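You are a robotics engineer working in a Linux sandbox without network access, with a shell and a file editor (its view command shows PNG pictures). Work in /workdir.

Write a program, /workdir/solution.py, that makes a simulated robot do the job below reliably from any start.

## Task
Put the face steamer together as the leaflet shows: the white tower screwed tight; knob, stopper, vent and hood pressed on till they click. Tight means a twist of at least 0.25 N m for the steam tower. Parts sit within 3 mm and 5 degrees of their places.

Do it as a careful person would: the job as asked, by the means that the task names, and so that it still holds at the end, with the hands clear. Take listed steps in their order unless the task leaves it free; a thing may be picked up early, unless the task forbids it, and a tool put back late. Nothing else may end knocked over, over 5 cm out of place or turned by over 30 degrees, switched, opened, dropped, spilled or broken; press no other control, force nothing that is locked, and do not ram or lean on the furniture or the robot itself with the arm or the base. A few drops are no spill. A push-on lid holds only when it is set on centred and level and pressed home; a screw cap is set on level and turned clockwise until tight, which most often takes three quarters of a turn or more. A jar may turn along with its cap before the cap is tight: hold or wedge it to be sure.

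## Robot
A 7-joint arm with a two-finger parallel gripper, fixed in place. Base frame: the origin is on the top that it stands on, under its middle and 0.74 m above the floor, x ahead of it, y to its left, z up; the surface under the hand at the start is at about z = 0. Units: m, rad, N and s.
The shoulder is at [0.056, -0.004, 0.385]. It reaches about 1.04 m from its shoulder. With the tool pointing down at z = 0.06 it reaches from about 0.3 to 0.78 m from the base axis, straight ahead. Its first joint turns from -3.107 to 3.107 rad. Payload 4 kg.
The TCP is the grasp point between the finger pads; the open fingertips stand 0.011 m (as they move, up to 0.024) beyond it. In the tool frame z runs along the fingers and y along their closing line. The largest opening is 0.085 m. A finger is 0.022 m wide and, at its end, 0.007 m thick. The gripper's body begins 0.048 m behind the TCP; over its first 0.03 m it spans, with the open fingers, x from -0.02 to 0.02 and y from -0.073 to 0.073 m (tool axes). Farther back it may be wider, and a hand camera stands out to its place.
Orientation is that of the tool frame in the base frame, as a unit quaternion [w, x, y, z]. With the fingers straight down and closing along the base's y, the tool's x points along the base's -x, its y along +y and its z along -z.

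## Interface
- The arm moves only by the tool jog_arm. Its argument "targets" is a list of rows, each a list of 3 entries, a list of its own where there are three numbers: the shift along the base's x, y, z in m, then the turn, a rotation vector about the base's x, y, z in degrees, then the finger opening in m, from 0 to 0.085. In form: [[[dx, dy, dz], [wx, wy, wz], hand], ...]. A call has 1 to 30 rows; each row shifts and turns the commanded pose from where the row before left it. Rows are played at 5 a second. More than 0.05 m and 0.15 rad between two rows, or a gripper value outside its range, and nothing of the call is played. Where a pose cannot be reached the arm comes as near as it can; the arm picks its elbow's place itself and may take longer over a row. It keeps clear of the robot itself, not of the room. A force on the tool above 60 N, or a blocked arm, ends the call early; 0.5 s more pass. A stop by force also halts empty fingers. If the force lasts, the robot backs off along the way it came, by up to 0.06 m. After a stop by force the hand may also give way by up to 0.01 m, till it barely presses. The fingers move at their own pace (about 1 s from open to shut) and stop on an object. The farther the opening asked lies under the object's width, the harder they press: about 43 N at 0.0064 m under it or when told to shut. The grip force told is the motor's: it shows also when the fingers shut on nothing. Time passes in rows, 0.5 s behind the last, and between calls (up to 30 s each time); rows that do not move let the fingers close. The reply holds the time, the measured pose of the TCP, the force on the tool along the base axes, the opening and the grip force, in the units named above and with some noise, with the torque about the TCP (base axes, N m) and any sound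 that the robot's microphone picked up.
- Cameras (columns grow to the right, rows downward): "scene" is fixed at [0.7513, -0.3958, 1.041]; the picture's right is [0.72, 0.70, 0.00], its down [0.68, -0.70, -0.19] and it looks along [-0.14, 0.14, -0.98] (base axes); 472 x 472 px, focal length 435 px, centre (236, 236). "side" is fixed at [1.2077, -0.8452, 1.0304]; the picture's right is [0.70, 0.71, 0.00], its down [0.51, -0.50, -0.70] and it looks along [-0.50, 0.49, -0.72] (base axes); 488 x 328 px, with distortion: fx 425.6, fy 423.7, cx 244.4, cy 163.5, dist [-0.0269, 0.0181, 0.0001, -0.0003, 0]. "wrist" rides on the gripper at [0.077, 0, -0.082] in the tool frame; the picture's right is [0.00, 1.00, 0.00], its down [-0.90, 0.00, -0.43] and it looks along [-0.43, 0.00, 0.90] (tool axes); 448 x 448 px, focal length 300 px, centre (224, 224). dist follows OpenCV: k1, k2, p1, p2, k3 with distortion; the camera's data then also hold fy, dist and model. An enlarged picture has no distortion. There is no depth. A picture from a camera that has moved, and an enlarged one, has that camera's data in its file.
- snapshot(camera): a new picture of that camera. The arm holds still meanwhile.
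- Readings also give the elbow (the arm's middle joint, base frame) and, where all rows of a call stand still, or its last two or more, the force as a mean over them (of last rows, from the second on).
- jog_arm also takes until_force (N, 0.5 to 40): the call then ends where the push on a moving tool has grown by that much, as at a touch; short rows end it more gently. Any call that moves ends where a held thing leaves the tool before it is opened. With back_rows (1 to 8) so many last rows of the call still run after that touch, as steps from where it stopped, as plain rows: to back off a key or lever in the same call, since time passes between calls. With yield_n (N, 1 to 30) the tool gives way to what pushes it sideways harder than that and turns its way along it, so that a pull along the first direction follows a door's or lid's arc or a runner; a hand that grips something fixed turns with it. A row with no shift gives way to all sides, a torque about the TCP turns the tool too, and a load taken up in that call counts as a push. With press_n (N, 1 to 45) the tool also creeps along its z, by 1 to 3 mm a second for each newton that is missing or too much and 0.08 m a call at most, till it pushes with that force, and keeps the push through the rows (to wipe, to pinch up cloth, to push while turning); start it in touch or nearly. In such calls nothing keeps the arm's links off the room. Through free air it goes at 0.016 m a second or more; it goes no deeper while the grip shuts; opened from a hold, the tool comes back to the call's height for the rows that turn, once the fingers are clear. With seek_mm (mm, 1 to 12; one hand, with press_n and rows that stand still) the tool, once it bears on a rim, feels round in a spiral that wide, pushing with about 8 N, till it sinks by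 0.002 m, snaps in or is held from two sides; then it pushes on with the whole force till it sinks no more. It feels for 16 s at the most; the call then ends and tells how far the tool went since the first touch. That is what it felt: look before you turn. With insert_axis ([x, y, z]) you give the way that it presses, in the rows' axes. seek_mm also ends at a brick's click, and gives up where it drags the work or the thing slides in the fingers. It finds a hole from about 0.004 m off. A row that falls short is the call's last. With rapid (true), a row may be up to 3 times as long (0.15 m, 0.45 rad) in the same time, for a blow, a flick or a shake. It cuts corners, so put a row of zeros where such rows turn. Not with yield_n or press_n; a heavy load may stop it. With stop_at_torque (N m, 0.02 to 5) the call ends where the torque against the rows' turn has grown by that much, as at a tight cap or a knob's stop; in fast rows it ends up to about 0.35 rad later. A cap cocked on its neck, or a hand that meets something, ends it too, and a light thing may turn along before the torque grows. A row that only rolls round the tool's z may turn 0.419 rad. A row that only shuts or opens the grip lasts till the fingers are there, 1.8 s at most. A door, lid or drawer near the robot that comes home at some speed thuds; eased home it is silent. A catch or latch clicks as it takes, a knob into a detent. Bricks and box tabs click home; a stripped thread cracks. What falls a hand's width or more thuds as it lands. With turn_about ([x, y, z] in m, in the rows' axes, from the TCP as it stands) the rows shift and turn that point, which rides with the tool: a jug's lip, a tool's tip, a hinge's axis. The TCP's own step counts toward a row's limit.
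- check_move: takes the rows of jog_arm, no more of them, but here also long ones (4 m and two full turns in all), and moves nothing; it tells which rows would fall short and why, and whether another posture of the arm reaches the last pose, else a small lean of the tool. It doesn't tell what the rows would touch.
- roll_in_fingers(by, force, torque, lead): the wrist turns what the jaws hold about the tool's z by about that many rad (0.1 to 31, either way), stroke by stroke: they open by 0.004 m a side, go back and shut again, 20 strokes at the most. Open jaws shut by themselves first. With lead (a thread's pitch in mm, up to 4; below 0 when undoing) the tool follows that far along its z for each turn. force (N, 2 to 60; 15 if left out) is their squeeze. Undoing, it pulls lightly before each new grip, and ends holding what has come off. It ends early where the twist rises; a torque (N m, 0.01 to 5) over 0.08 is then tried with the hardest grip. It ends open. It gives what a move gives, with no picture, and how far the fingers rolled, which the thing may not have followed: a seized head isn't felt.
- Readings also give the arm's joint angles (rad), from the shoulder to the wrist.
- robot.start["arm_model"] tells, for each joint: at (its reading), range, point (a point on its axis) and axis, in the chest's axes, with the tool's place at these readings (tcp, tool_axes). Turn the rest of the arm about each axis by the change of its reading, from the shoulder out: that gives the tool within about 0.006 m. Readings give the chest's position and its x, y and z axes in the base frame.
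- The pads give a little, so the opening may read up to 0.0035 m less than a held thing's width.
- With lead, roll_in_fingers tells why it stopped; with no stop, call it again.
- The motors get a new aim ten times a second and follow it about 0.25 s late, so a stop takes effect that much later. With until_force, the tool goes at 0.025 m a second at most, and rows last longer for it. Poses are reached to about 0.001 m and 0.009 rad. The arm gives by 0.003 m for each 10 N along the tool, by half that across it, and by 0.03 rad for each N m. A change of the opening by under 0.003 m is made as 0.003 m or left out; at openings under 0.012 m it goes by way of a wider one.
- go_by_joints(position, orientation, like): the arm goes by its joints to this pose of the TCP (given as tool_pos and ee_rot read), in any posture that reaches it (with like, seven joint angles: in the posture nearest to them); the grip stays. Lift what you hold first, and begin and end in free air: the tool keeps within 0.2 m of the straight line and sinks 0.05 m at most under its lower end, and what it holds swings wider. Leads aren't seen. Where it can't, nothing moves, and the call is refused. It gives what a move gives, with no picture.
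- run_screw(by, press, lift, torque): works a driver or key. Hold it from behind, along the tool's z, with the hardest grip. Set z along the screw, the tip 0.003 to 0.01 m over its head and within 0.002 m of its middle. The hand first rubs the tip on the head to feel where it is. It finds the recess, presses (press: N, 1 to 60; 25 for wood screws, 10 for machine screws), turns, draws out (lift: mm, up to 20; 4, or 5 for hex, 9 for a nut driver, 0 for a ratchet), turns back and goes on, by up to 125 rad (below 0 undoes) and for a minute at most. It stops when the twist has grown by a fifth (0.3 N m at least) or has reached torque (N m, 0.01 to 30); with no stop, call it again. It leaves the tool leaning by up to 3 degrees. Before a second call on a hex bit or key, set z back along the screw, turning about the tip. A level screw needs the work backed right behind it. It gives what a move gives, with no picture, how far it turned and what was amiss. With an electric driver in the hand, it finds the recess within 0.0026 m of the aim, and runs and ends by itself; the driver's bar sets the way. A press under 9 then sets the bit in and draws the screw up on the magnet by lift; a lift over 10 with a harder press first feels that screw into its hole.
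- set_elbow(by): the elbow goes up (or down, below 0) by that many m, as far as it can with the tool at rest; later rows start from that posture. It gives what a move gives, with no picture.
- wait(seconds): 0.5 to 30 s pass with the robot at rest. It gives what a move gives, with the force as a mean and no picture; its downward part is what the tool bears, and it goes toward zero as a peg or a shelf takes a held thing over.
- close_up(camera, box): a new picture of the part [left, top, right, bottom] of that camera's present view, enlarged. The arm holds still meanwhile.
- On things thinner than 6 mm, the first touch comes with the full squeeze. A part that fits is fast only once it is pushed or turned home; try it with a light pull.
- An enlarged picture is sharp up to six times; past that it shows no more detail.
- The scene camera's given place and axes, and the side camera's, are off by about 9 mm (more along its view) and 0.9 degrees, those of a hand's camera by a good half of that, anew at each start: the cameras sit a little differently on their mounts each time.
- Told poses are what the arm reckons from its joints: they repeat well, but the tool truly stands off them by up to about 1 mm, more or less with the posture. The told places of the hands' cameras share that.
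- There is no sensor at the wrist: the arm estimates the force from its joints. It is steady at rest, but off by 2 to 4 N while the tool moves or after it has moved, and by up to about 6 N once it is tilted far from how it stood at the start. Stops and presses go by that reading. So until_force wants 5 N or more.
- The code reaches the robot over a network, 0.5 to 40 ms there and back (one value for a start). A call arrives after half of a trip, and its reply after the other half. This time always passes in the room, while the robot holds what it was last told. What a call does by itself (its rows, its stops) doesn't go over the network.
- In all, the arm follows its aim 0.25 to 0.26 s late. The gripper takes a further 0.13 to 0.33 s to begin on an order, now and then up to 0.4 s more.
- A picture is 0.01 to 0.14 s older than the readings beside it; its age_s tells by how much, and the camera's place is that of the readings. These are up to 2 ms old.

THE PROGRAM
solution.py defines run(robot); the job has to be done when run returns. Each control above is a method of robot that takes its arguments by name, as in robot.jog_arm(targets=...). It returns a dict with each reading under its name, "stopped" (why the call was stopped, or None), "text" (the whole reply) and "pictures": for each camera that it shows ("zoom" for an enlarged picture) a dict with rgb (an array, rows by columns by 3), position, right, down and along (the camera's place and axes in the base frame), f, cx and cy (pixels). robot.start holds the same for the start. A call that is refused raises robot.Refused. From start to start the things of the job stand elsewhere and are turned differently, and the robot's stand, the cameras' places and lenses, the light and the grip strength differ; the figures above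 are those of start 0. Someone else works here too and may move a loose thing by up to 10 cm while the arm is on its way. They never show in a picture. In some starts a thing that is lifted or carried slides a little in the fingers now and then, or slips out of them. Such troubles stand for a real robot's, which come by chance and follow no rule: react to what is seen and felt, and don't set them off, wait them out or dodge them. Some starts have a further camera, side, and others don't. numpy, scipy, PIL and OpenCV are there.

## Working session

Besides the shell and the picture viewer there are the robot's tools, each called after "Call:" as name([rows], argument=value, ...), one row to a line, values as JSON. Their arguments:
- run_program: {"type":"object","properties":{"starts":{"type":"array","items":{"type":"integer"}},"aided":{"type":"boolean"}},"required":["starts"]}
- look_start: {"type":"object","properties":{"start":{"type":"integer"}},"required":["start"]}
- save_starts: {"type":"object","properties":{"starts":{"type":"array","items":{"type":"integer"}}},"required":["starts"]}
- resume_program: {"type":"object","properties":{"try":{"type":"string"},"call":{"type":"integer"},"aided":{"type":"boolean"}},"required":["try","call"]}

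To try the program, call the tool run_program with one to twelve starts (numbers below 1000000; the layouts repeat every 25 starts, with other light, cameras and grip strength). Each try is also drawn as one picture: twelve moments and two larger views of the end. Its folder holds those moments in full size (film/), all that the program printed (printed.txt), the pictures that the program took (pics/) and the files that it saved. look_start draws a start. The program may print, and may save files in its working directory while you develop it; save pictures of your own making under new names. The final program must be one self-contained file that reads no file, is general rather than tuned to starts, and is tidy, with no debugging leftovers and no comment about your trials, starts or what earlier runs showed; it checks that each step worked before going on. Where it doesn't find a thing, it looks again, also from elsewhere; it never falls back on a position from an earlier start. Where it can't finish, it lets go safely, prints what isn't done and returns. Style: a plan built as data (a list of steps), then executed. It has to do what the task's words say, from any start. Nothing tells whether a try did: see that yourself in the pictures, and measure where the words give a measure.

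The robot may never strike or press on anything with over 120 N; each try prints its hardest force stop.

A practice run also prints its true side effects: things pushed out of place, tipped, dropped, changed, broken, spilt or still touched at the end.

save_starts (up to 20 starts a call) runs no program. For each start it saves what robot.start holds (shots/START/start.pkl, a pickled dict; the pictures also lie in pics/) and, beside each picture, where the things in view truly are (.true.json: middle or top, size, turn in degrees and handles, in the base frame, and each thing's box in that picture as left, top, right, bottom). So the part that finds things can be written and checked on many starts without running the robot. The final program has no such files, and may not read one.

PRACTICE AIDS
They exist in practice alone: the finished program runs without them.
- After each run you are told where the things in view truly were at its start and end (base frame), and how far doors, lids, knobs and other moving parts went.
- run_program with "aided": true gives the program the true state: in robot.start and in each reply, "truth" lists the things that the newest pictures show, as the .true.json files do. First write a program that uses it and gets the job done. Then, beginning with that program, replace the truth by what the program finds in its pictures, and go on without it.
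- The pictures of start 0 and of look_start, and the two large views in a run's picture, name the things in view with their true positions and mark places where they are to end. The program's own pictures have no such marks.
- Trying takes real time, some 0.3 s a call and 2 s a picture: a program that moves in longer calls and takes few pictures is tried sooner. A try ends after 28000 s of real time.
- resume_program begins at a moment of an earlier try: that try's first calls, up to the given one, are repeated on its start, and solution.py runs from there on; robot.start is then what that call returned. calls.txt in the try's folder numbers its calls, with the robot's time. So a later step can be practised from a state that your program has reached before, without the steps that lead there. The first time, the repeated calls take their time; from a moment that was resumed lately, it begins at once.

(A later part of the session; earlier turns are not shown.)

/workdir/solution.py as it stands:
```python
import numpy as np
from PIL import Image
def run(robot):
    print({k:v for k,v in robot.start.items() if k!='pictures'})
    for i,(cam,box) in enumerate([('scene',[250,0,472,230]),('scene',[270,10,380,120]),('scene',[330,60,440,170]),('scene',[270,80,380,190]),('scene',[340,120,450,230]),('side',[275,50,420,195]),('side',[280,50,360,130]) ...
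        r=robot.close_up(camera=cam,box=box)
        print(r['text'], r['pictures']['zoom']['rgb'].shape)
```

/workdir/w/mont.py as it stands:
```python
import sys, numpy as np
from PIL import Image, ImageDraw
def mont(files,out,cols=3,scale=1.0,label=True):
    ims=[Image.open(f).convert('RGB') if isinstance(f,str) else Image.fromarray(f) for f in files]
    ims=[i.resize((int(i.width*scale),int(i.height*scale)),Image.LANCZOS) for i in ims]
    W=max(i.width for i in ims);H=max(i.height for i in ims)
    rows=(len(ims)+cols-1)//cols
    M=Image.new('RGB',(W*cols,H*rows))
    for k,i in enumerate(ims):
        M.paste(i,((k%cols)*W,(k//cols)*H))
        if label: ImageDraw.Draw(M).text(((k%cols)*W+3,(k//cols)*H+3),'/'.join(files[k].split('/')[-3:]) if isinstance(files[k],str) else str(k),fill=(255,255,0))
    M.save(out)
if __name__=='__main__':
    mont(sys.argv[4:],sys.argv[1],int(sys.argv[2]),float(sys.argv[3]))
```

View /workdir/w/a.png

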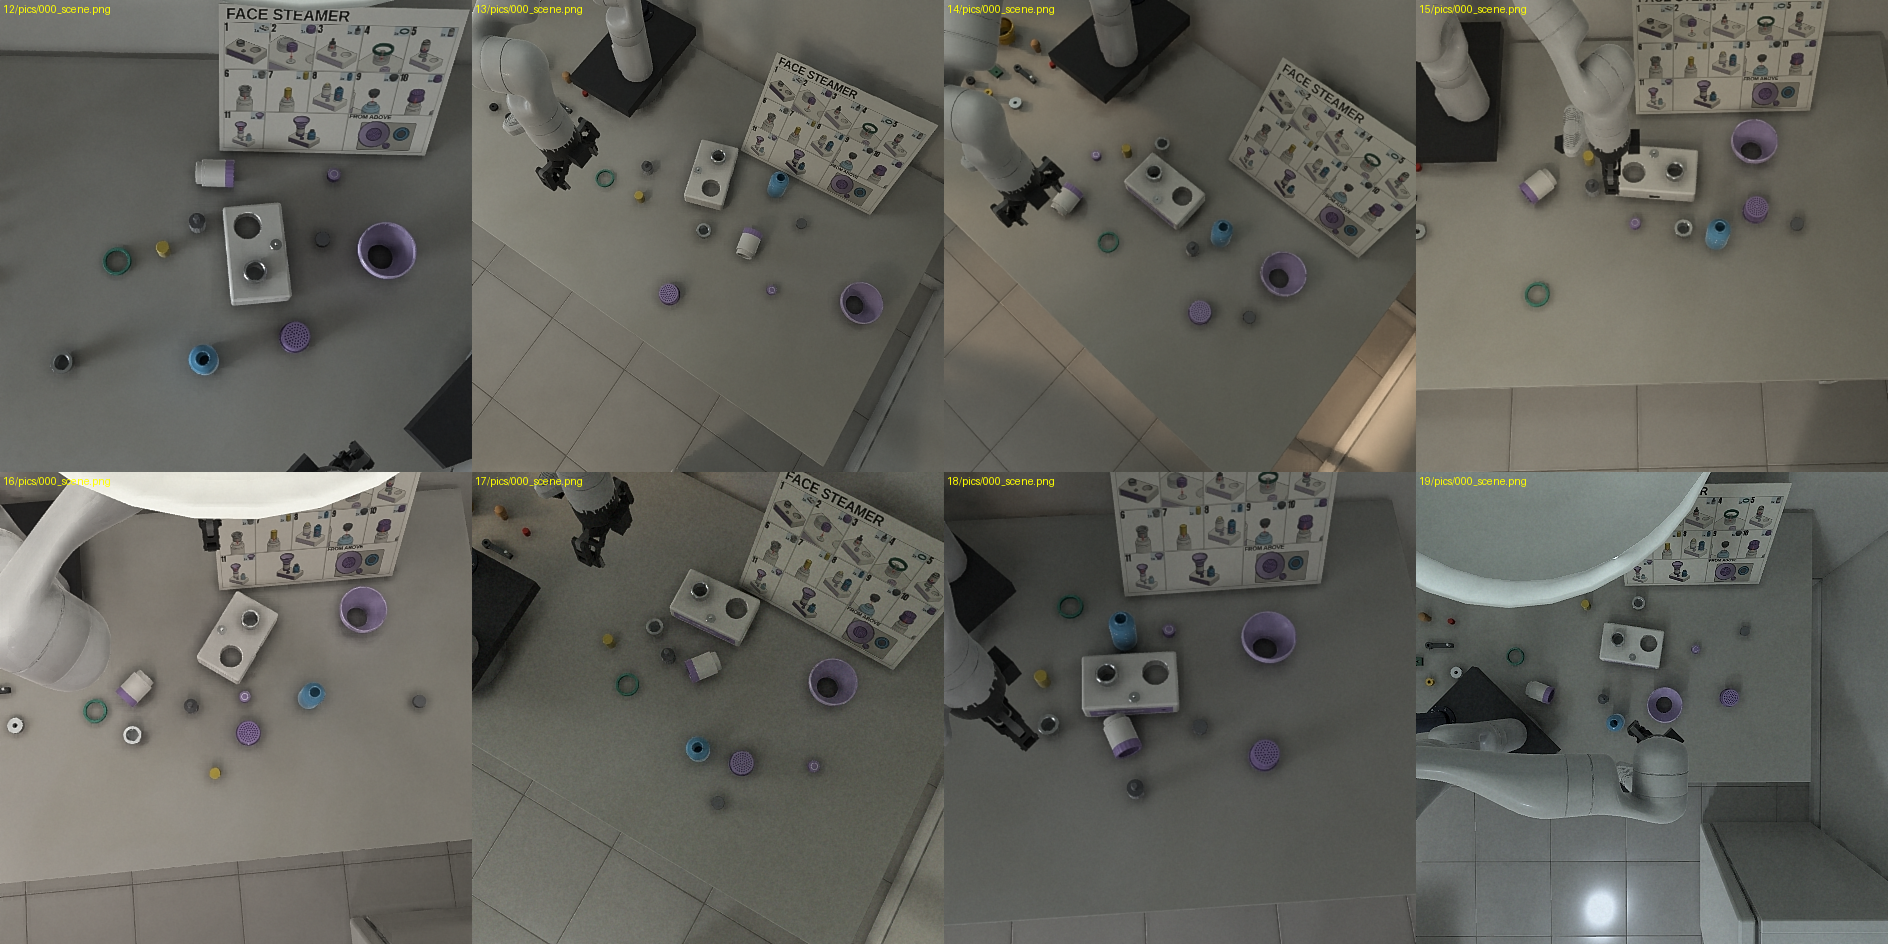

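View /workdir/w/b.png

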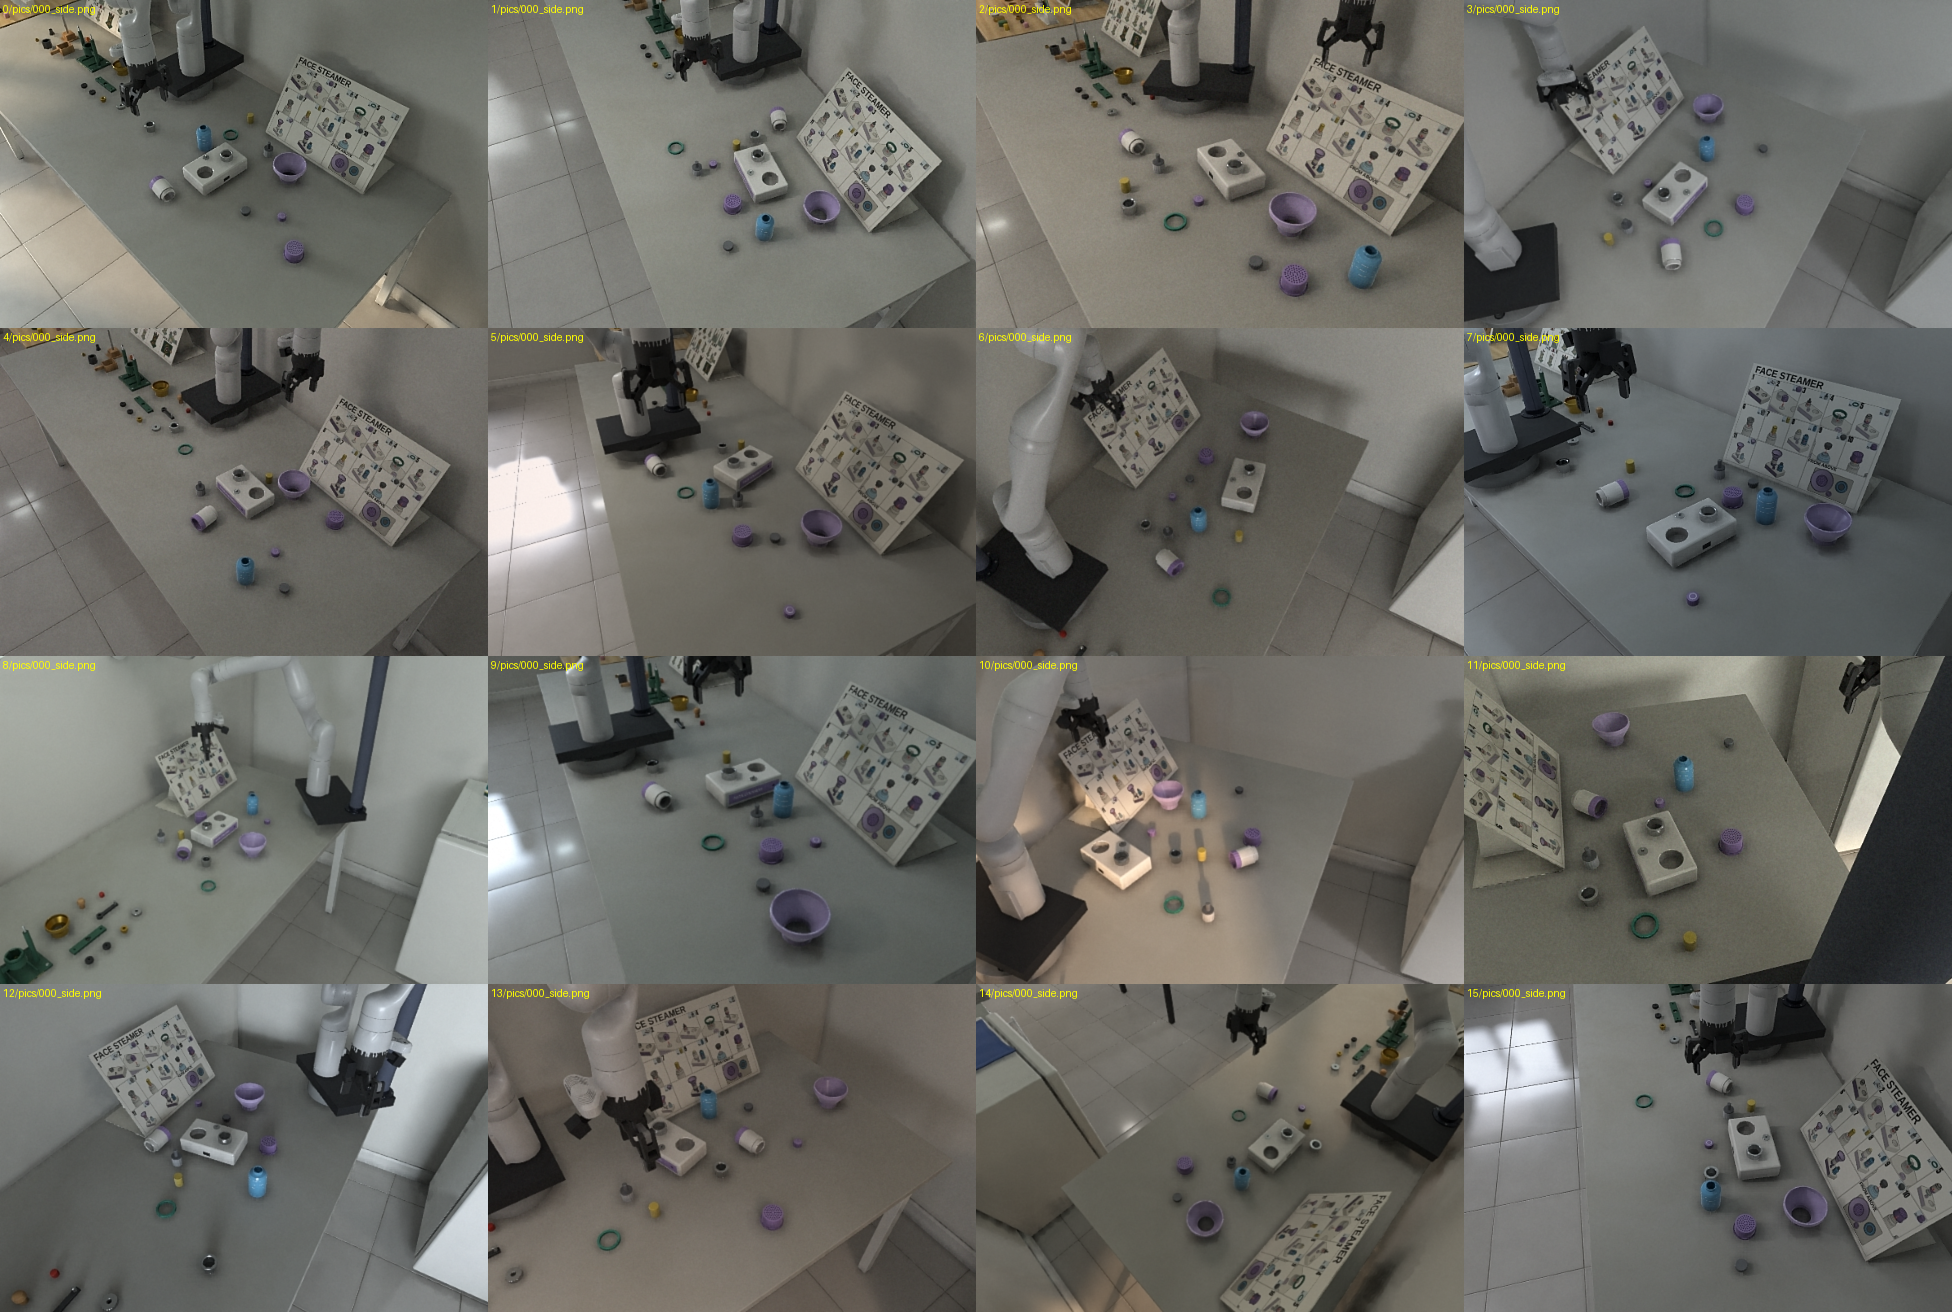

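```bash
cd /workdir; pip list 2>/dev/null | head -40; which gcc g++ cc; free -g; cat > w/t.py <<'E'
import json,pickle,sys,os,numpy as np
for s in range(20):
    st=pickle.load(open(f'shots/{s}/start.pkl','rb'))
    p=st['pictures']['wrist']
    from scipy.spatial.transform import Rotation as Ro
    q=st['ee_rot'];R=Ro.from_quat(q[1:]+q[:1]).as_matrix()
    m=st['arm_model']
    print(s,np.round(R.T@(p['position']-np.array(st['tool_pos'])),4),np.round(R.T@p['along'],3),p['f'],p['cx'],p['rgb'].shape,p.get('dist'),st['chest position'],m['point'][0],np.round(m['at'],2), st['pictures']['scene'].get('dist'))
print(p.keys(), st.keys())
E
python3 w/t.py; python3 w/mont.py w/b.png 4 1 $(for s in 0 1 2 3 4 5 6 7 8 9 10 11; do echo shots/$s/pics/000_wrist.png; done)
```

```text
               total        used        free      shared  buff/cache   available
Mem:               3           0           3           0           0           3
Swap:              0           0           0
0 [ 0.0768  0.0002 -0.0816] [-0.429  0.001  0.903] 299.5 224.0 (448, 448, 3) None [0.0, 0.0002, 0.3847] [0.06, 0.0, -0.1283] [-0.85  0.52  0.07  1.42 -0.04  1.2  -2.22] None
1 [ 0.077   0.0004 -0.0818] [-0.43  -0.002  0.903] 299.5 224.0 (448, 448, 3) None [-0.0, -0.0001, 0.3848] [0.06, 0.0, -0.1283] [-0.78  0.28  0.07  1.85 -0.02  1.01 -2.28] None
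2 [ 0.0776 -0.0003 -0.0817] [-0.43   0.002  0.903] 299.5 224.0 (448, 448, 3) None [0.0, -0.0001, 0.3848] [0.06, 0.0, -0.1283] [ 1.31  0.58  0.37  1.43 -0.21  1.18  2.23] None
3 [ 0.0766 -0.0004 -0.0815] [-0.431 -0.001  0.902] 299.5 224.0 (448, 448, 3) None [0.0002, -0.0001, 0.3848] [0.06, 0.0, -0.1283] [-0.34  0.41  0.36  1.86 -0.18  0.9  -2.36] None
4 [ 0.0762 -0.0003 -0.0819] [-0.431  0.     0.902] 299.5 224.0 (448, 448, 3) None [0.0001, -0.0001, 0.3847] [0.06, 0.0, -0.1283] [ 0.59  0.34  0.86  1.76 -0.28  1.17 -2.8 ] None
5 [ 0.0771 -0.0002 -0.0817] [-0.43   0.001  0.903] 299.5 224.0 (448, 448, 3) None [0.0002, -0.0001, 0.3848] [0.06, 0.0, -0.1283] [-0.79  0.63 -1.39  1.67  0.64  1.38  2.45] None
6 [ 0.0774 -0.0003 -0.0815] [-0.43   0.     0.903] 299.5 224.0 (448, 448, 3) None [-0.0002, -0.0001, 0.3848] [0.06, 0.0, -0.1283] [-0.48  0.51 -0.99  1.78  0.47  1.12  2.47] None
7 [ 0.0772  0.0001 -0.0816] [-0.43   0.001  0.903] 299.5 224.0 (448, 448, 3) None [-0.0001, 0.0001, 0.3847] [0.06, 0.0, -0.1283] [-0.51  0.7  -1.21  1.48  0.65  1.41  2.42] None
8 [ 0.0768 -0.0008 -0.0818] [-0.43  -0.     0.903] 299.5 224.0 (448, 448, 3) None [-0.0, -0.0, 0.3847] [0.06, 0.0, -0.1283] [ 0.39  0.59  0.79  1.56 -0.44  1.18 -2.66] None
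9 [ 0.0772  0.0004 -0.0815] [-0.429 -0.     0.903] 299.5 224.0 (448, 448, 3) None [-0.0001, -0.0001, 0.3849] [0.06, 0.0, -0.1283] [ 0.18  0.49 -0.51  1.58  0.25  1.14  2.4 ] None
10 [ 0.0769  0.0004 -0.0816] [-0.43   0.004  0.903] 299.5 224.0 (448, 448, 3) None [0.0001, 0.0, 0.3848] [0.06, 0.0, -0.1283] [-0.35  0.67 -0.96  1.63  0.59  1.15  2.39] None
11 [ 0.0772 -0.0005 -0.0817] [-0.432  0.     0.902] 299.5 224.0 (448, 448, 3) None [-0.0, -0.0001, 0.3848] [0.06, 0.0, -0.1283] [-0.14  0.66  0.58  1.39 -0.37  1.2  -2.38] None
12 [ 0.0764 -0.0001 -0.0817] [-0.429 -0.002  0.903] 299.5 224.0 (448, 448, 3) None [0.0001, -0.0, 0.3846] [0.06, 0.0, -0.1283] [ 1.08  0.4  -0.18  1.83  0.09  0.92  1.84] None
13 [ 0.0767 -0.0006 -0.0815] [-0.43  -0.001  0.903] 299.5 224.0 (448, 448, 3) None [0.0, 0.0003, 0.3847] [0.06, 0.0, -0.1283] [-1.09  0.35  0.06  1.66 -0.02  1.13 -1.99] None
14 [ 0.0771 -0.0003 -0.0817] [-0.431  0.002  0.902] 299.5 224.0 (448, 448, 3) None [-0.0002, 0.0001, 0.3848] [0.06, 0.0, -0.1283] [-1.05  0.61  0.06  1.49 -0.04  1.03 -2.02] None
15 [ 0.0761  0.     -0.0815] [-0.431 -0.001  0.902] 299.5 224.0 (448, 448, 3) None [-0.0001, 0.0001, 0.3849] [0.06, 0.0, -0.1283] [-0.36  0.4   0.35  1.85 -0.17  0.92 -2.35] None
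16 [ 0.0765  0.0004 -0.0814] [-0.429  0.     0.903] 299.5 224.0 (448, 448, 3) None [-0.0, 0.0002, 0.3849] [0.06, 0.0, -0.1283] [-0.89  0.95 -1.82  1.8   0.91  1.63  2.13] None
17 [ 0.0765  0.0006 -0.0817] [-0.43  -0.001  0.903] 299.5 224.0 (448, 448, 3) None [0.0002, 0.0001, 0.3848] [0.06, 0.0, -0.1283] [ 0.78  0.37 -0.15  1.85  0.07  0.93  2.19] None
18 [ 0.0766  0.0002 -0.0818] [-0.431  0.001  0.902] 299.5 224.0 (448, 448, 3) None [0.0, -0.0002, 0.3849] [0.06, 0.0, -0.1283] [-1.86  0.41  0.05  1.67 -0.02  1.07 -1.23] None
19 [ 0.0777  0.0001 -0.0815] [-0.429  0.001  0.903] 299.5 224.0 (448, 448, 3) None [-0.0002, -0.0, 0.3848] [0.06, 0.0, -0.1283] [-0.75  0.3   0.07  1.66 -0.02  1.18 -2.32] None
dict_keys(['position', 'right', 'down', 'along', 'f', 'cx', 'cy', 'age_s', 'rgb']) dict_keys(['stopped', 'text', 'time_s', 'tool_pos', 'ee_rot', 'contact_force', 'wrist_torque', 'finger_gap', 'grip_force', 'joint angles', 'elbow', 'chest position', 'chest axes', 'pictures', 'arm_model'])which: no gcc in (/usr/local/sbin:/usr/local/bin:/usr/sbin:/usr/bin:/sbin:/bin)
which: no g++ in (/usr/local/sbin:/usr/local/bin:/usr/sbin:/usr/bin:/sbin:/bin)
which: no cc in (/usr/local/sbin:/usr/local/bin:/usr/sbin:/usr/bin:/sbin:/bin)
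```

View /workdir/w/b.png

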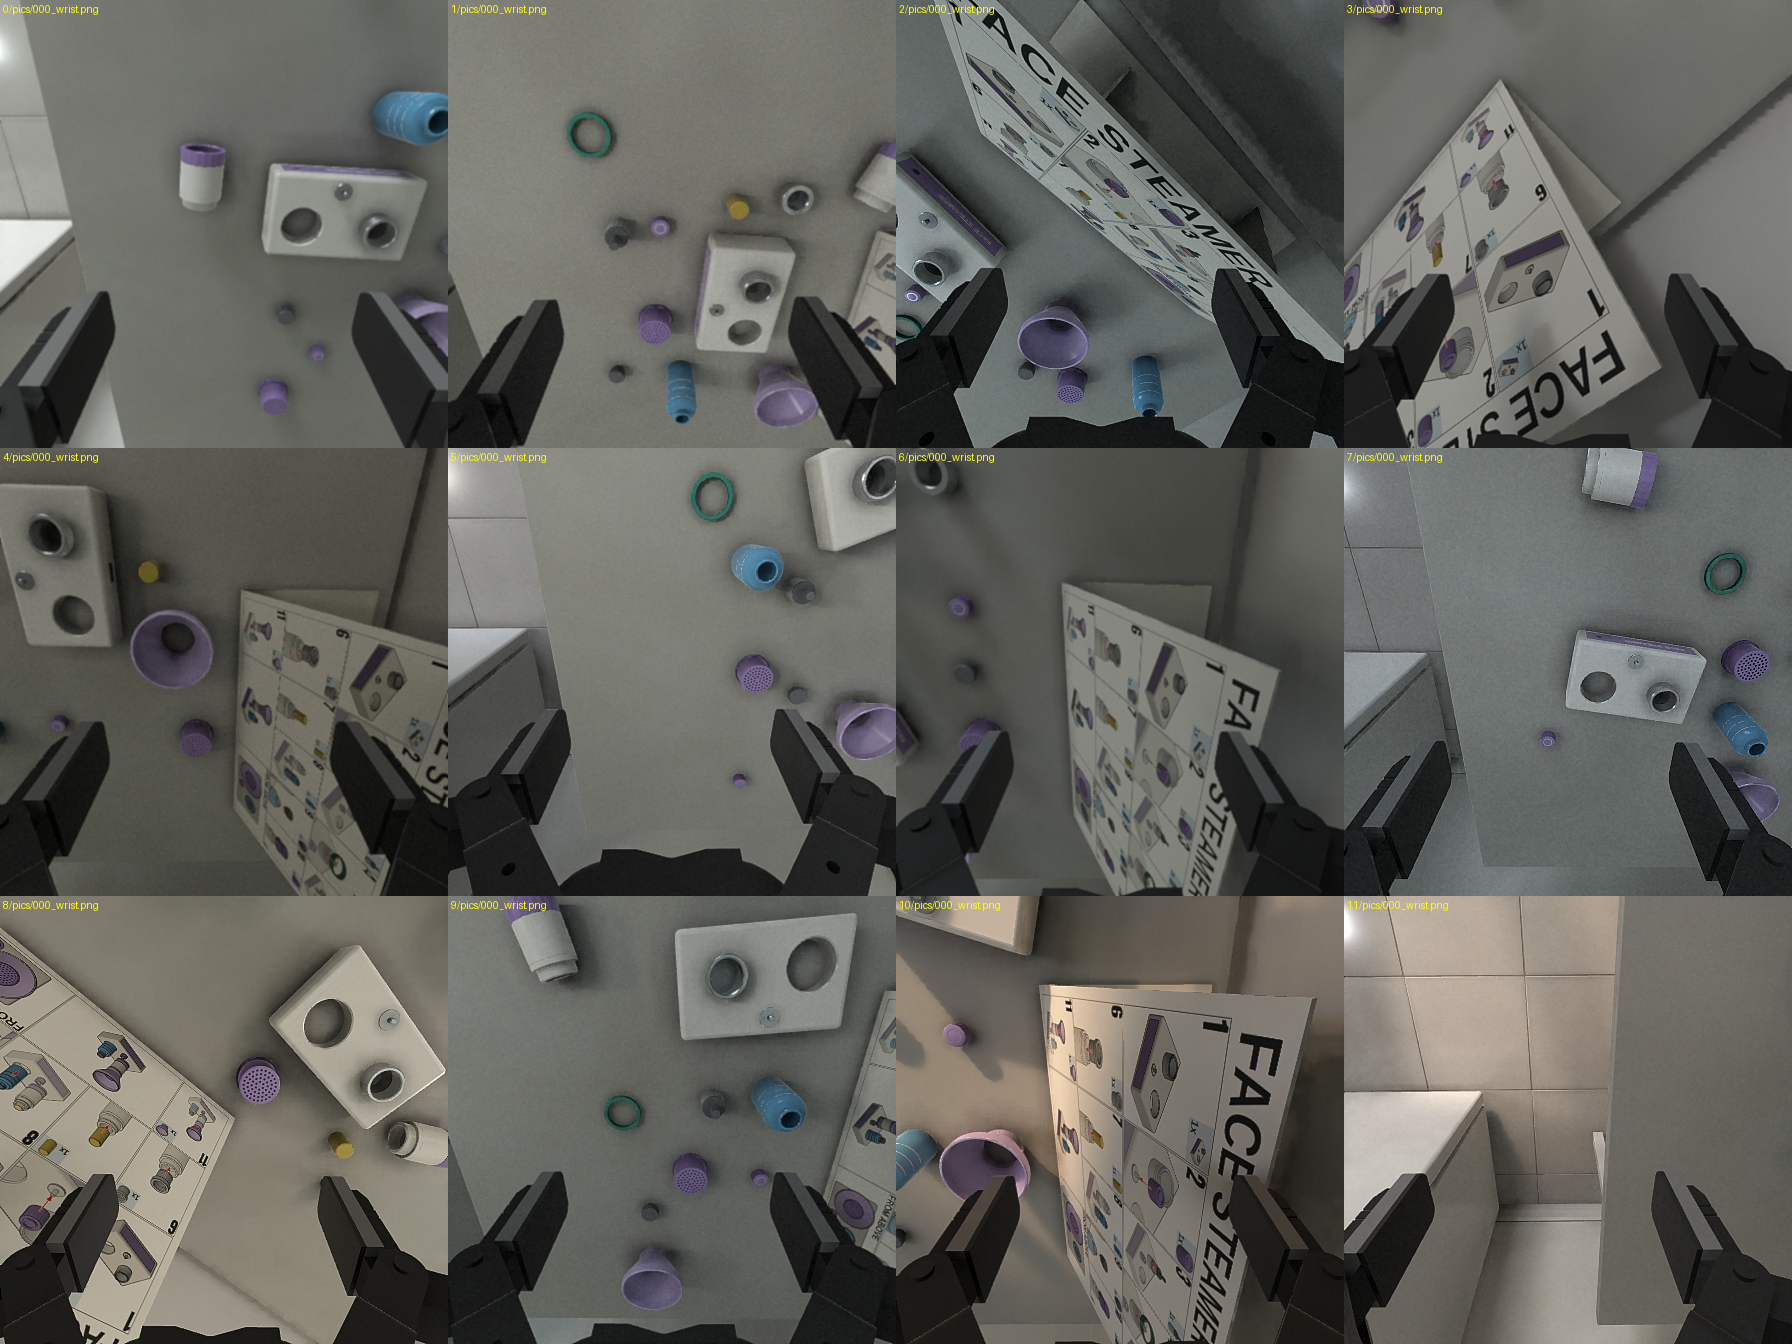

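```bash
cd /workdir; cat > w/lib0.py <<'E'
import numpy as np, time, pickle
from scipy.spatial.transform import Rotation as Ro
def rot(q): return Ro.from_quat(list(q[1:])+[q[0]]).as_matrix()
def tool(az,tilt=0):
    """az: heading (deg) to which the camera looks; tilt: lean of the fingers toward that heading"""
    return Ro.from_euler('z',az,degrees=True).as_matrix()@Ro.from_euler('y',-tilt,degrees=True).as_matrix()@np.diag([-1.,1,-1])
class A:
    def __init__(s,robot):
        s.r=robot; s.last=robot.start; s.gap=min(0.085,robot.start['finger_gap']); s.T={t['name'].split()[-1]:t for t in robot.start.get('truth',[])}; s.log=[]
    @property
    def p(s): return np.array(s.last['tool_pos'])
    @property
    def R(s): return rot(s.last['ee_rot'])
    def jog(s,rows,**k):
        t=time.time(); s.last=s.r.jog_arm(targets=rows,**k); s.dt=time.time()-t
        return s.last
    def move(s,p,R=None,gap=None,step=0.04,**k):
        if gap is not None: s.gap=gap
        d=np.array(p)-s.p; w=Ro.from_matrix(R@s.R.T).as_rotvec() if R is not None else np.zeros(3)
        n=int(max(1,np.ceil(np.linalg.norm(d)/step),np.ceil(np.linalg.norm(w)/0.14)))
        rows=[[list(d/n),list(np.degrees(w)/n),s.gap]]*n
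        for i in range(0,n,30): s.jog(rows[i:i+30],**k)
        return s.last
    def show(s,tag=''):
        l=s.last; print(tag,'t',l['time_s'],'p',l['tool_pos'],'F',l['contact_force'],'M',l['wrist_torque'],'gap',l['finger_gap'],l['grip_force'],'q',l['joint angles'],l['stopped'],l['text'].split('\n')[11:] ,l['text'].split('\n')[0] if not l['text'].startswith('time') else '')
    def pic(s,tag,box=None,cam='wrist'):
        r=s.r.snapshot(camera=cam) if box is None else s.r.close_up(camera=cam,box=box)
        P=list(r['pictures'].values())[0]; P=dict(P); P.update(tag=tag,p=s.p,R=s.R,gap=s.last['finger_gap'],truth=r.get('truth')); s.log.append(P); return P
    def save(s): pickle.dump(s.log,open('log.pkl','wb'))
E
cat w/lib0.py > solution.py; cat >> solution.py <<'E'
def run(robot):
    a=A(robot); T=a.T
    b=np.array(T['base']['centre'])
    a.move([b[0],b[1],0.25],tool(-30)); print(a.last.keys(),a.last['pictures'].keys(),a.dt); print(a.last['text'])
    t=time.time(); r=robot.snapshot(camera='wrist'); print(r.keys(),r['text'],time.time()-t)
    for az in (-30,30,90,30,-30,-90,-150):
        R=tool(az); p=np.array([b[0],b[1],0.15])-R@np.array([0,0,0.])
        a.move(p,R); a.show(az); print(np.round(a.p-p,4),np.round(Ro.from_matrix(a.R@R.T).as_rotvec(),4),a.dt); a.pic('base')
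    a.move([b[0],b[1],0.2],tool(-30))
    r=robot.check_move(targets=[[[0.6,0,0],[0,0,0],0.085]]); print(r)
    r=robot.wait(seconds=0.5); print(r)
    for g in (0.06,0.04,0.02,0.0,0.085):
        a.move(a.p,gap=g); a.show(g); a.pic('fingers')
    a.save()
E
```

```text
(no output)
```

Call:
run_program(starts=[0], aided=true)

```text
start 0: the program ran to its end; ended at 25 s after 29 calls; force stops 0; side effects: none; picture: runs/003_start0/film.png
truly, at the start (base frame, m): steamer base middle [0.459, -0.248, 0.036], turned -93.0 degrees; scale filter middle [0.521, -0.061, 0.029], turned -86.0 degrees; teal boiler seal middle [0.357, -0.085, 0.004], turned 75.0 degrees; aroma cup middle [0.128, -0.27, 0.015], turned -83.0 degrees; lemon scent wick middle [0.354, 0.02, 0.018], turned -33.0 degrees; blue water tank middle [0.337, -0.189, 0.046], turned 38.0 degrees; timer knob middle [0.737, -0.232, 0.008], turned 176.0 degrees; steam tower middle [0.412, -0.426, 0.027], turned -6.0 degrees; purple steam vent middle [0.844, -0.302, 0.018], turned -68.0 degrees; steam hood middle [0.641, -0.093, 0.033], turned -24.0 degrees; tank stopper middle [0.647, -0.296, 0.01], turned -42.0 degrees
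truly, at the end (base frame, m): steamer base middle [0.459, -0.248, 0.036], turned -93.0 degrees; scale filter middle [0.521, -0.061, 0.029], turned -86.0 degrees; teal boiler seal middle [0.357, -0.085, 0.004], turned 75.0 degrees; aroma cup middle [0.128, -0.27, 0.015], turned -83.0 degrees; lemon scent wick middle [0.354, 0.02, 0.018], turned -33.0 degrees; blue water tank middle [0.337, -0.189, 0.046], turned 38.0 degrees; timer knob middle [0.737, -0.232, 0.008], turned 176.0 degrees; steam tower middle [0.412, -0.426, 0.027], turned -6.0 degrees; purple steam vent middle [0.844, -0.302, 0.018], turned -68.0 degrees; steam hood middle [0.641, -0.093, 0.033], turned -24.0 degrees; tank stopper middle [0.647, -0.296, 0.01], turned -42.0 degrees; steamer leaflet middle [0.645, 0.112, 0.133], turned 0.0 degrees
0, 'foot_top_z': [0.0, 0.03]}, {'name': 'lemon scent wick', 'centre': [0.354, 0.02, 0.018], 'size': [0.025, 0.025, 0.036], 'yaw': -33.0, 'tilt': 0, 'foot_top_z': [0.0, 0.036]}, {'name': 'blue water tank', 'centre': [0.337, -0.189, 0.046], 'size': [0.05, 0.05, 0.092], 'yaw': 38.0, 'tilt': 0, 'foot_top_z': [0.0, 0.092]}, {'name': 'timer knob', 'centre': [0.737, -0.232, 0.008], 'size': [0.026, 0.026, 0.016], 'yaw': 176.0, 'tilt': 0, 'foot_top_z': [0.0, 0.016]}, {'name': 'steam tower', 'centre': [0.412, -0.426, 0.027], 'size': [0.054, 0.054, 0.074], 'yaw': -6.0, 'tilt': 91, 'foot_top_z': [-0.001, 0.054]}, {'name': 'purple steam vent', 'centre': [0.844, -0.302, 0.018], 'size': [0.058, 0.058, 0.035], 'yaw': -68.0, 'tilt': 0, 'foot_top_z': [0.0, 0.035]}, {'name': 'steam hood', 'centre': [0.641, -0.093, 0.033], 'size': [0.106, 0.106, 0.066], 'yaw': -24.0, 'tilt': 0, 'foot_top_z': [0.0, 0.066]}, {'name': 'tank stopper', 'centre': [0.647, -0.296, 0.01], 'size': [0.03, 0.03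, 0.02], 'yaw': -42.0, 'tilt': 0, 'foot_top_z': [0.0, 0.02]}, {'name': 'steamer leaflet', 'centre': [0.645, 0.112, 0.133], 'size': [0.42, 0.193, 0.265], 'yaw': 0.0, 'tilt': 0, 'foot_top_z': [0.0, 0.265]}], 'pictures': {}}
0.06 t 19.2 p [0.4598, -0.2473, 0.2] F [1.7, 0.7, -1.0] M [0.11, 0.31, 0.01] gap 0.0604 0.1 q [0.185, 1.332, 1.742, 1.752, -1.311, 1.698, -2.058] None ['chest position: [0.0, 0.0002, 0.3847]', 'chest axes: [[1.0, 0.0, 0.0], [0.0, 1.0, 0.0], [0.0, 0.0, 1.0]]'] 
0.04 t 20.4 p [0.4598, -0.2473, 0.2] F [1.7, 0.8, -1.0] M [0.11, 0.3, 0.01] gap 0.0404 0.0 q [0.185, 1.332, 1.74, 1.752, -1.311, 1.698, -2.058] None ['chest position: [0.0, 0.0002, 0.3847]', 'chest axes: [[1.0, 0.0, 0.0], [0.0, 1.0, 0.0], [0.0, 0.0, 1.0]]'] 
0.02 t 21.7 p [0.4598, -0.2473, 0.2] F [1.8, 0.7, -1.0] M [0.12, 0.31, 0.02] gap 0.0204 0.0 q [0.185, 1.332, 1.74, 1.752, -1.311, 1.698, -2.058] None ['chest position: [0.0, 0.0002, 0.3847]', 'chest axes: [[1.0, 0.0, 0.0], [0.0, 1.0, 0.0], [0.0, 0.0, 1.0]]'] 
0.0 t 22.9 p [0.4598, -0.2473, 0.2] F [1.7, 0.7, -0.9] M [0.11, 0.31, 0.02] gap 0.0 31.7 q [0.185, 1.332, 1.74, 1.752, -1.311, 1.698, -2.058] None ['chest position: [0.0, 0.0002, 0.3847]', 'chest axes: [[1.0, 0.0, 0.0], [0.0, 1.0, 0.0], [0.0, 0.0, 1.0]]'] 
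0.085 t 24.8 p [0.4598, -0.2472, 0.1999] F [1.7, 0.8, -1.0] M [0.11, 0.32, 0.02] gap 0.0852 0.0 q [0.185, 1.332, 1.74, 1.752, -1.311, 1.698, -2.058] None ['chest position: [0.0, 0.0002, 0.3847]', 'chest axes: [[1.0, 0.0, 0.0], [0.0, 1.0, 0.0], [0.0, 0.0, 1.0]]']
```

```bash
cd /workdir; ls runs/002_start0 runs/002_start0/pics; cat runs/002_start0/printed.txt; cat runs/002_start0/calls.txt | cut -c1-200
```

```text
ls: cannot access 'runs/002_start0': No such file or directory
ls: cannot access 'runs/002_start0/pics': No such file or directory
cat: runs/002_start0/printed.txt: No such file or directory
cat: runs/002_start0/calls.txt: No such file or directory
```

```bash
cd /workdir; D=runs/003_start0; ls $D $D/pics | tr '\n' ' '; cut -c1-420 $D/printed.txt | sed "s/\['chest.*//" | head -40; cat $D/calls.txt | cut -c1-150 | head; P=$D/pics; python3 w/mont.py w/a.png 4 1 $(ls $P/*wrist.png | tail -12)
```

```text
runs/003_start0: calls.txt film film.png log.pkl pics printed.txt solution.py  runs/003_start0/pics: 000_scene.json 000_scene.png 000_side.json 000_side.png 000_wrist.json 000_wrist.png 002_wrist.json 002_wrist.png 004_wrist.json 004_wrist.png 006_wrist.json 006_wrist.png 009_wrist.json 009_wrist.png 011_wrist.json 011_wrist.png 013_wrist.json 013_wrist.png 016_wrist.json 016_wrist.png 018_wrist.json 018_wrist.png 024_wrist.json 024_wrist.png 026_wrist.json 026_wrist.png 028_wrist.json 028_wrist.png 030_wrist.json 030_wrist.png 033_wrist.json 033_wrist.png dict_keys(['stopped', 'text', 'time_s', 'tool_pos', 'ee_rot', 'contact_force', 'wrist_torque', 'finger_gap', 'grip_force', 'joint angles', 'elbow', "joints allow a turn about the tool's z of", 'chest position', 'chest axes', 'truth', 'pictures']) dict_keys([]) 0.7773048877716064
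time_s: 1.5
tool_pos: [0.4591, -0.2483, 0.2503]
ee_rot: [-0.001, 0.261, 0.965, -0.001]
contact_force: [-0.3, 0.2, 1.7]
wrist_torque: [-0.11, -0.03, 0.07]
finger_gap: 0.0852
grip_force: 0.0
joint angles: [-0.4, 0.545, 0.237, 1.667, -0.147, 0.949, -2.979]
elbow: [0.26, -0.0899, 0.7439]
joints allow a turn about the tool's z of: [0.873, -6.283]
chest position: [0.0, 0.0002, 0.3847]
chest axes: [[1.0, 0.0, 0.0], [0.0, 1.0, 0.0], [0.0, 0.0, 1.0]]
dict_keys(['stopped', 'text', 'taken', 'truth', 'pictures']) taken 0.36333799362182617
-30 t 2.7 p [0.4591, -0.248, 0.1497] F [0.5, -0.1, 0.2] M [-0.02, 0.03, 0.17] gap 0.0852 0.0 q [-0.325, 0.724, 0.358, 1.772, -0.361, 0.71, -2.784] None 
[ 0.0001  0.     -0.0003] [-0.0019  0.0005  0.0079] 0.6109387874603271
30 t 4.8 p [0.4586, -0.2481, 0.1503] F [-0.3, -0.8, 0.8] M [0.28, -0.13, 0.09] gap 0.0852 0.1 q [-0.497, 0.705, 0.098, 1.763, -0.106, 0.679, -1.965] None 
[-0.0004 -0.0001  0.0003] [ 0.0024 -0.0014 -0.0016] 1.0662248134613037
90 t 7.0 p [0.4588, -0.2482, 0.1493] F [0.0, -0.5, 0.4] M [0.1, -0.04, 0.09] gap 0.0852 0.1 q [-0.688, 0.724, -0.199, 1.751, 0.209, 0.693, -1.197] None 
[-0.0002 -0.0002 -0.0007] [0.     0.0028 0.    ] 1.032632827758789
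30 t 9.1 p [0.4592, -0.2486, 0.1512] F [0.6, 1.2, 1.5] M [-0.09, 0.15, 0.18] gap 0.0852 0.0 q [-0.503, 0.705, 0.084, 1.758, -0.082, 0.682, -1.995] None 
[ 0.0002 -0.0006  0.0012] [-0.001   0.0039 -0.0079] 1.008805751800537
-30 t 11.2 p [0.4588, -0.2468, 0.1484] F [1.3, 0.2, 0.6] M [0.03, 0.02, -0.01] gap 0.0852 0.2 q [-0.318, 0.726, 0.365, 1.773, -0.37, 0.709, -2.779] None 
[-0.0002  0.0012 -0.0016] [-0.0019  0.0005  0.006 ] 1.1261510848999023
-90 t 13.9 p [0.4599, -0.2484, 0.1509] F [0.6, 0.0, 0.4] M [0.2, -0.02, -0.01] gap 0.0852 0.0 q [0.182, 1.496, 1.772, 1.784, -1.449, 1.747, -3.065] None 
[ 0.0009 -0.0004  0.0009] [-0.0028  0.0028  0.0255] 1.3887276649475098
-150 t 14.8 p [0.4594, -0.2485, 0.1506] F [0.2, -0.4, 0.3] M [0.23, -0.02, 0.17] gap 0.0852 0.1 q [0.159, 1.597, 1.89, 1.784, -1.522, 1.885, -3.065] None 
[ 0.0004 -0.0005  0.0006] [4.0000e-04 6.6000e-03 1.0642e+00] 0.4323923587799072
{'stopped': None, 'text': 'would fall short: row 1 (row 1: joint 7 at its end (1 is at the shoulder); short by 0.334 m and 0.0 rad; no clear posture reaches the last pose from here)', 'would fall short': 'row 1 (row 1: joint 7 at its end (1 is at the shoulder); short by 0.334 m and 0.0 rad; no clear posture reaches the last pose from here)', 'truth': [{'name': 'steamer base', 'centre': [0.459, -0.248, 0.036], 'size':
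{'stopped': None, 'text': 'time_s: 17.9\ntool_pos: [0.4598, -0.2473, 0.2001]\nee_rot: [0.002, 0.257, 0.966, 0.005]\ncontact_force: [1.7, 0.6, -1.0]\nmean force: [1.7, 0.71, -0.98]\nwrist_torque: [0.12, 0.3, 0.01]\nfinger_gap: 0.0852\ngrip_force: 0.1\njoint angles: [0.185, 1.332, 1.742, 1.752, -1.311, 1.698, -2.058]\nelbow: [0.4659, 0.0631, 0.478]\nchest position: [0.0, 0.0002, 0.3847]\nchest axes: [[1.0, 0.0, 0.0], [
0.06 t 19.2 p [0.4598, -0.2473, 0.2] F [1.7, 0.7, -1.0] M [0.11, 0.31, 0.01] gap 0.0604 0.1 q [0.185, 1.332, 1.742, 1.752, -1.311, 1.698, -2.058] None 
0.04 t 20.4 p [0.4598, -0.2473, 0.2] F [1.7, 0.8, -1.0] M [0.11, 0.3, 0.01] gap 0.0404 0.0 q [0.185, 1.332, 1.74, 1.752, -1.311, 1.698, -2.058] None 
0.02 t 21.7 p [0.4598, -0.2473, 0.2] F [1.8, 0.7, -1.0] M [0.12, 0.31, 0.02] gap 0.0204 0.0 q [0.185, 1.332, 1.74, 1.752, -1.311, 1.698, -2.058] None 
0.0 t 22.9 p [0.4598, -0.2473, 0.2] F [1.7, 0.7, -0.9] M [0.11, 0.31, 0.02] gap 0.0 31.7 q [0.185, 1.332, 1.74, 1.752, -1.311, 1.698, -2.058] None 
0.085 t 24.8 p [0.4598, -0.2472, 0.1999] F [1.7, 0.8, -1.0] M [0.11, 0.32, 0.02] gap 0.0852 0.0 q [0.185, 1.332, 1.74, 1.752, -1.311, 1.698, -2.058] None 
1 1.5 s jog_arm
2 1.6 s snapshot
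3 2.7 s jog_arm
4 2.7 s snapshot
5 4.8 s jog_arm
6 4.8 s snapshot
7 7.0 s jog_arm
8 7.0 s snapshot
9 9.1 s jog_arm
10 9.1 s snapshot
```

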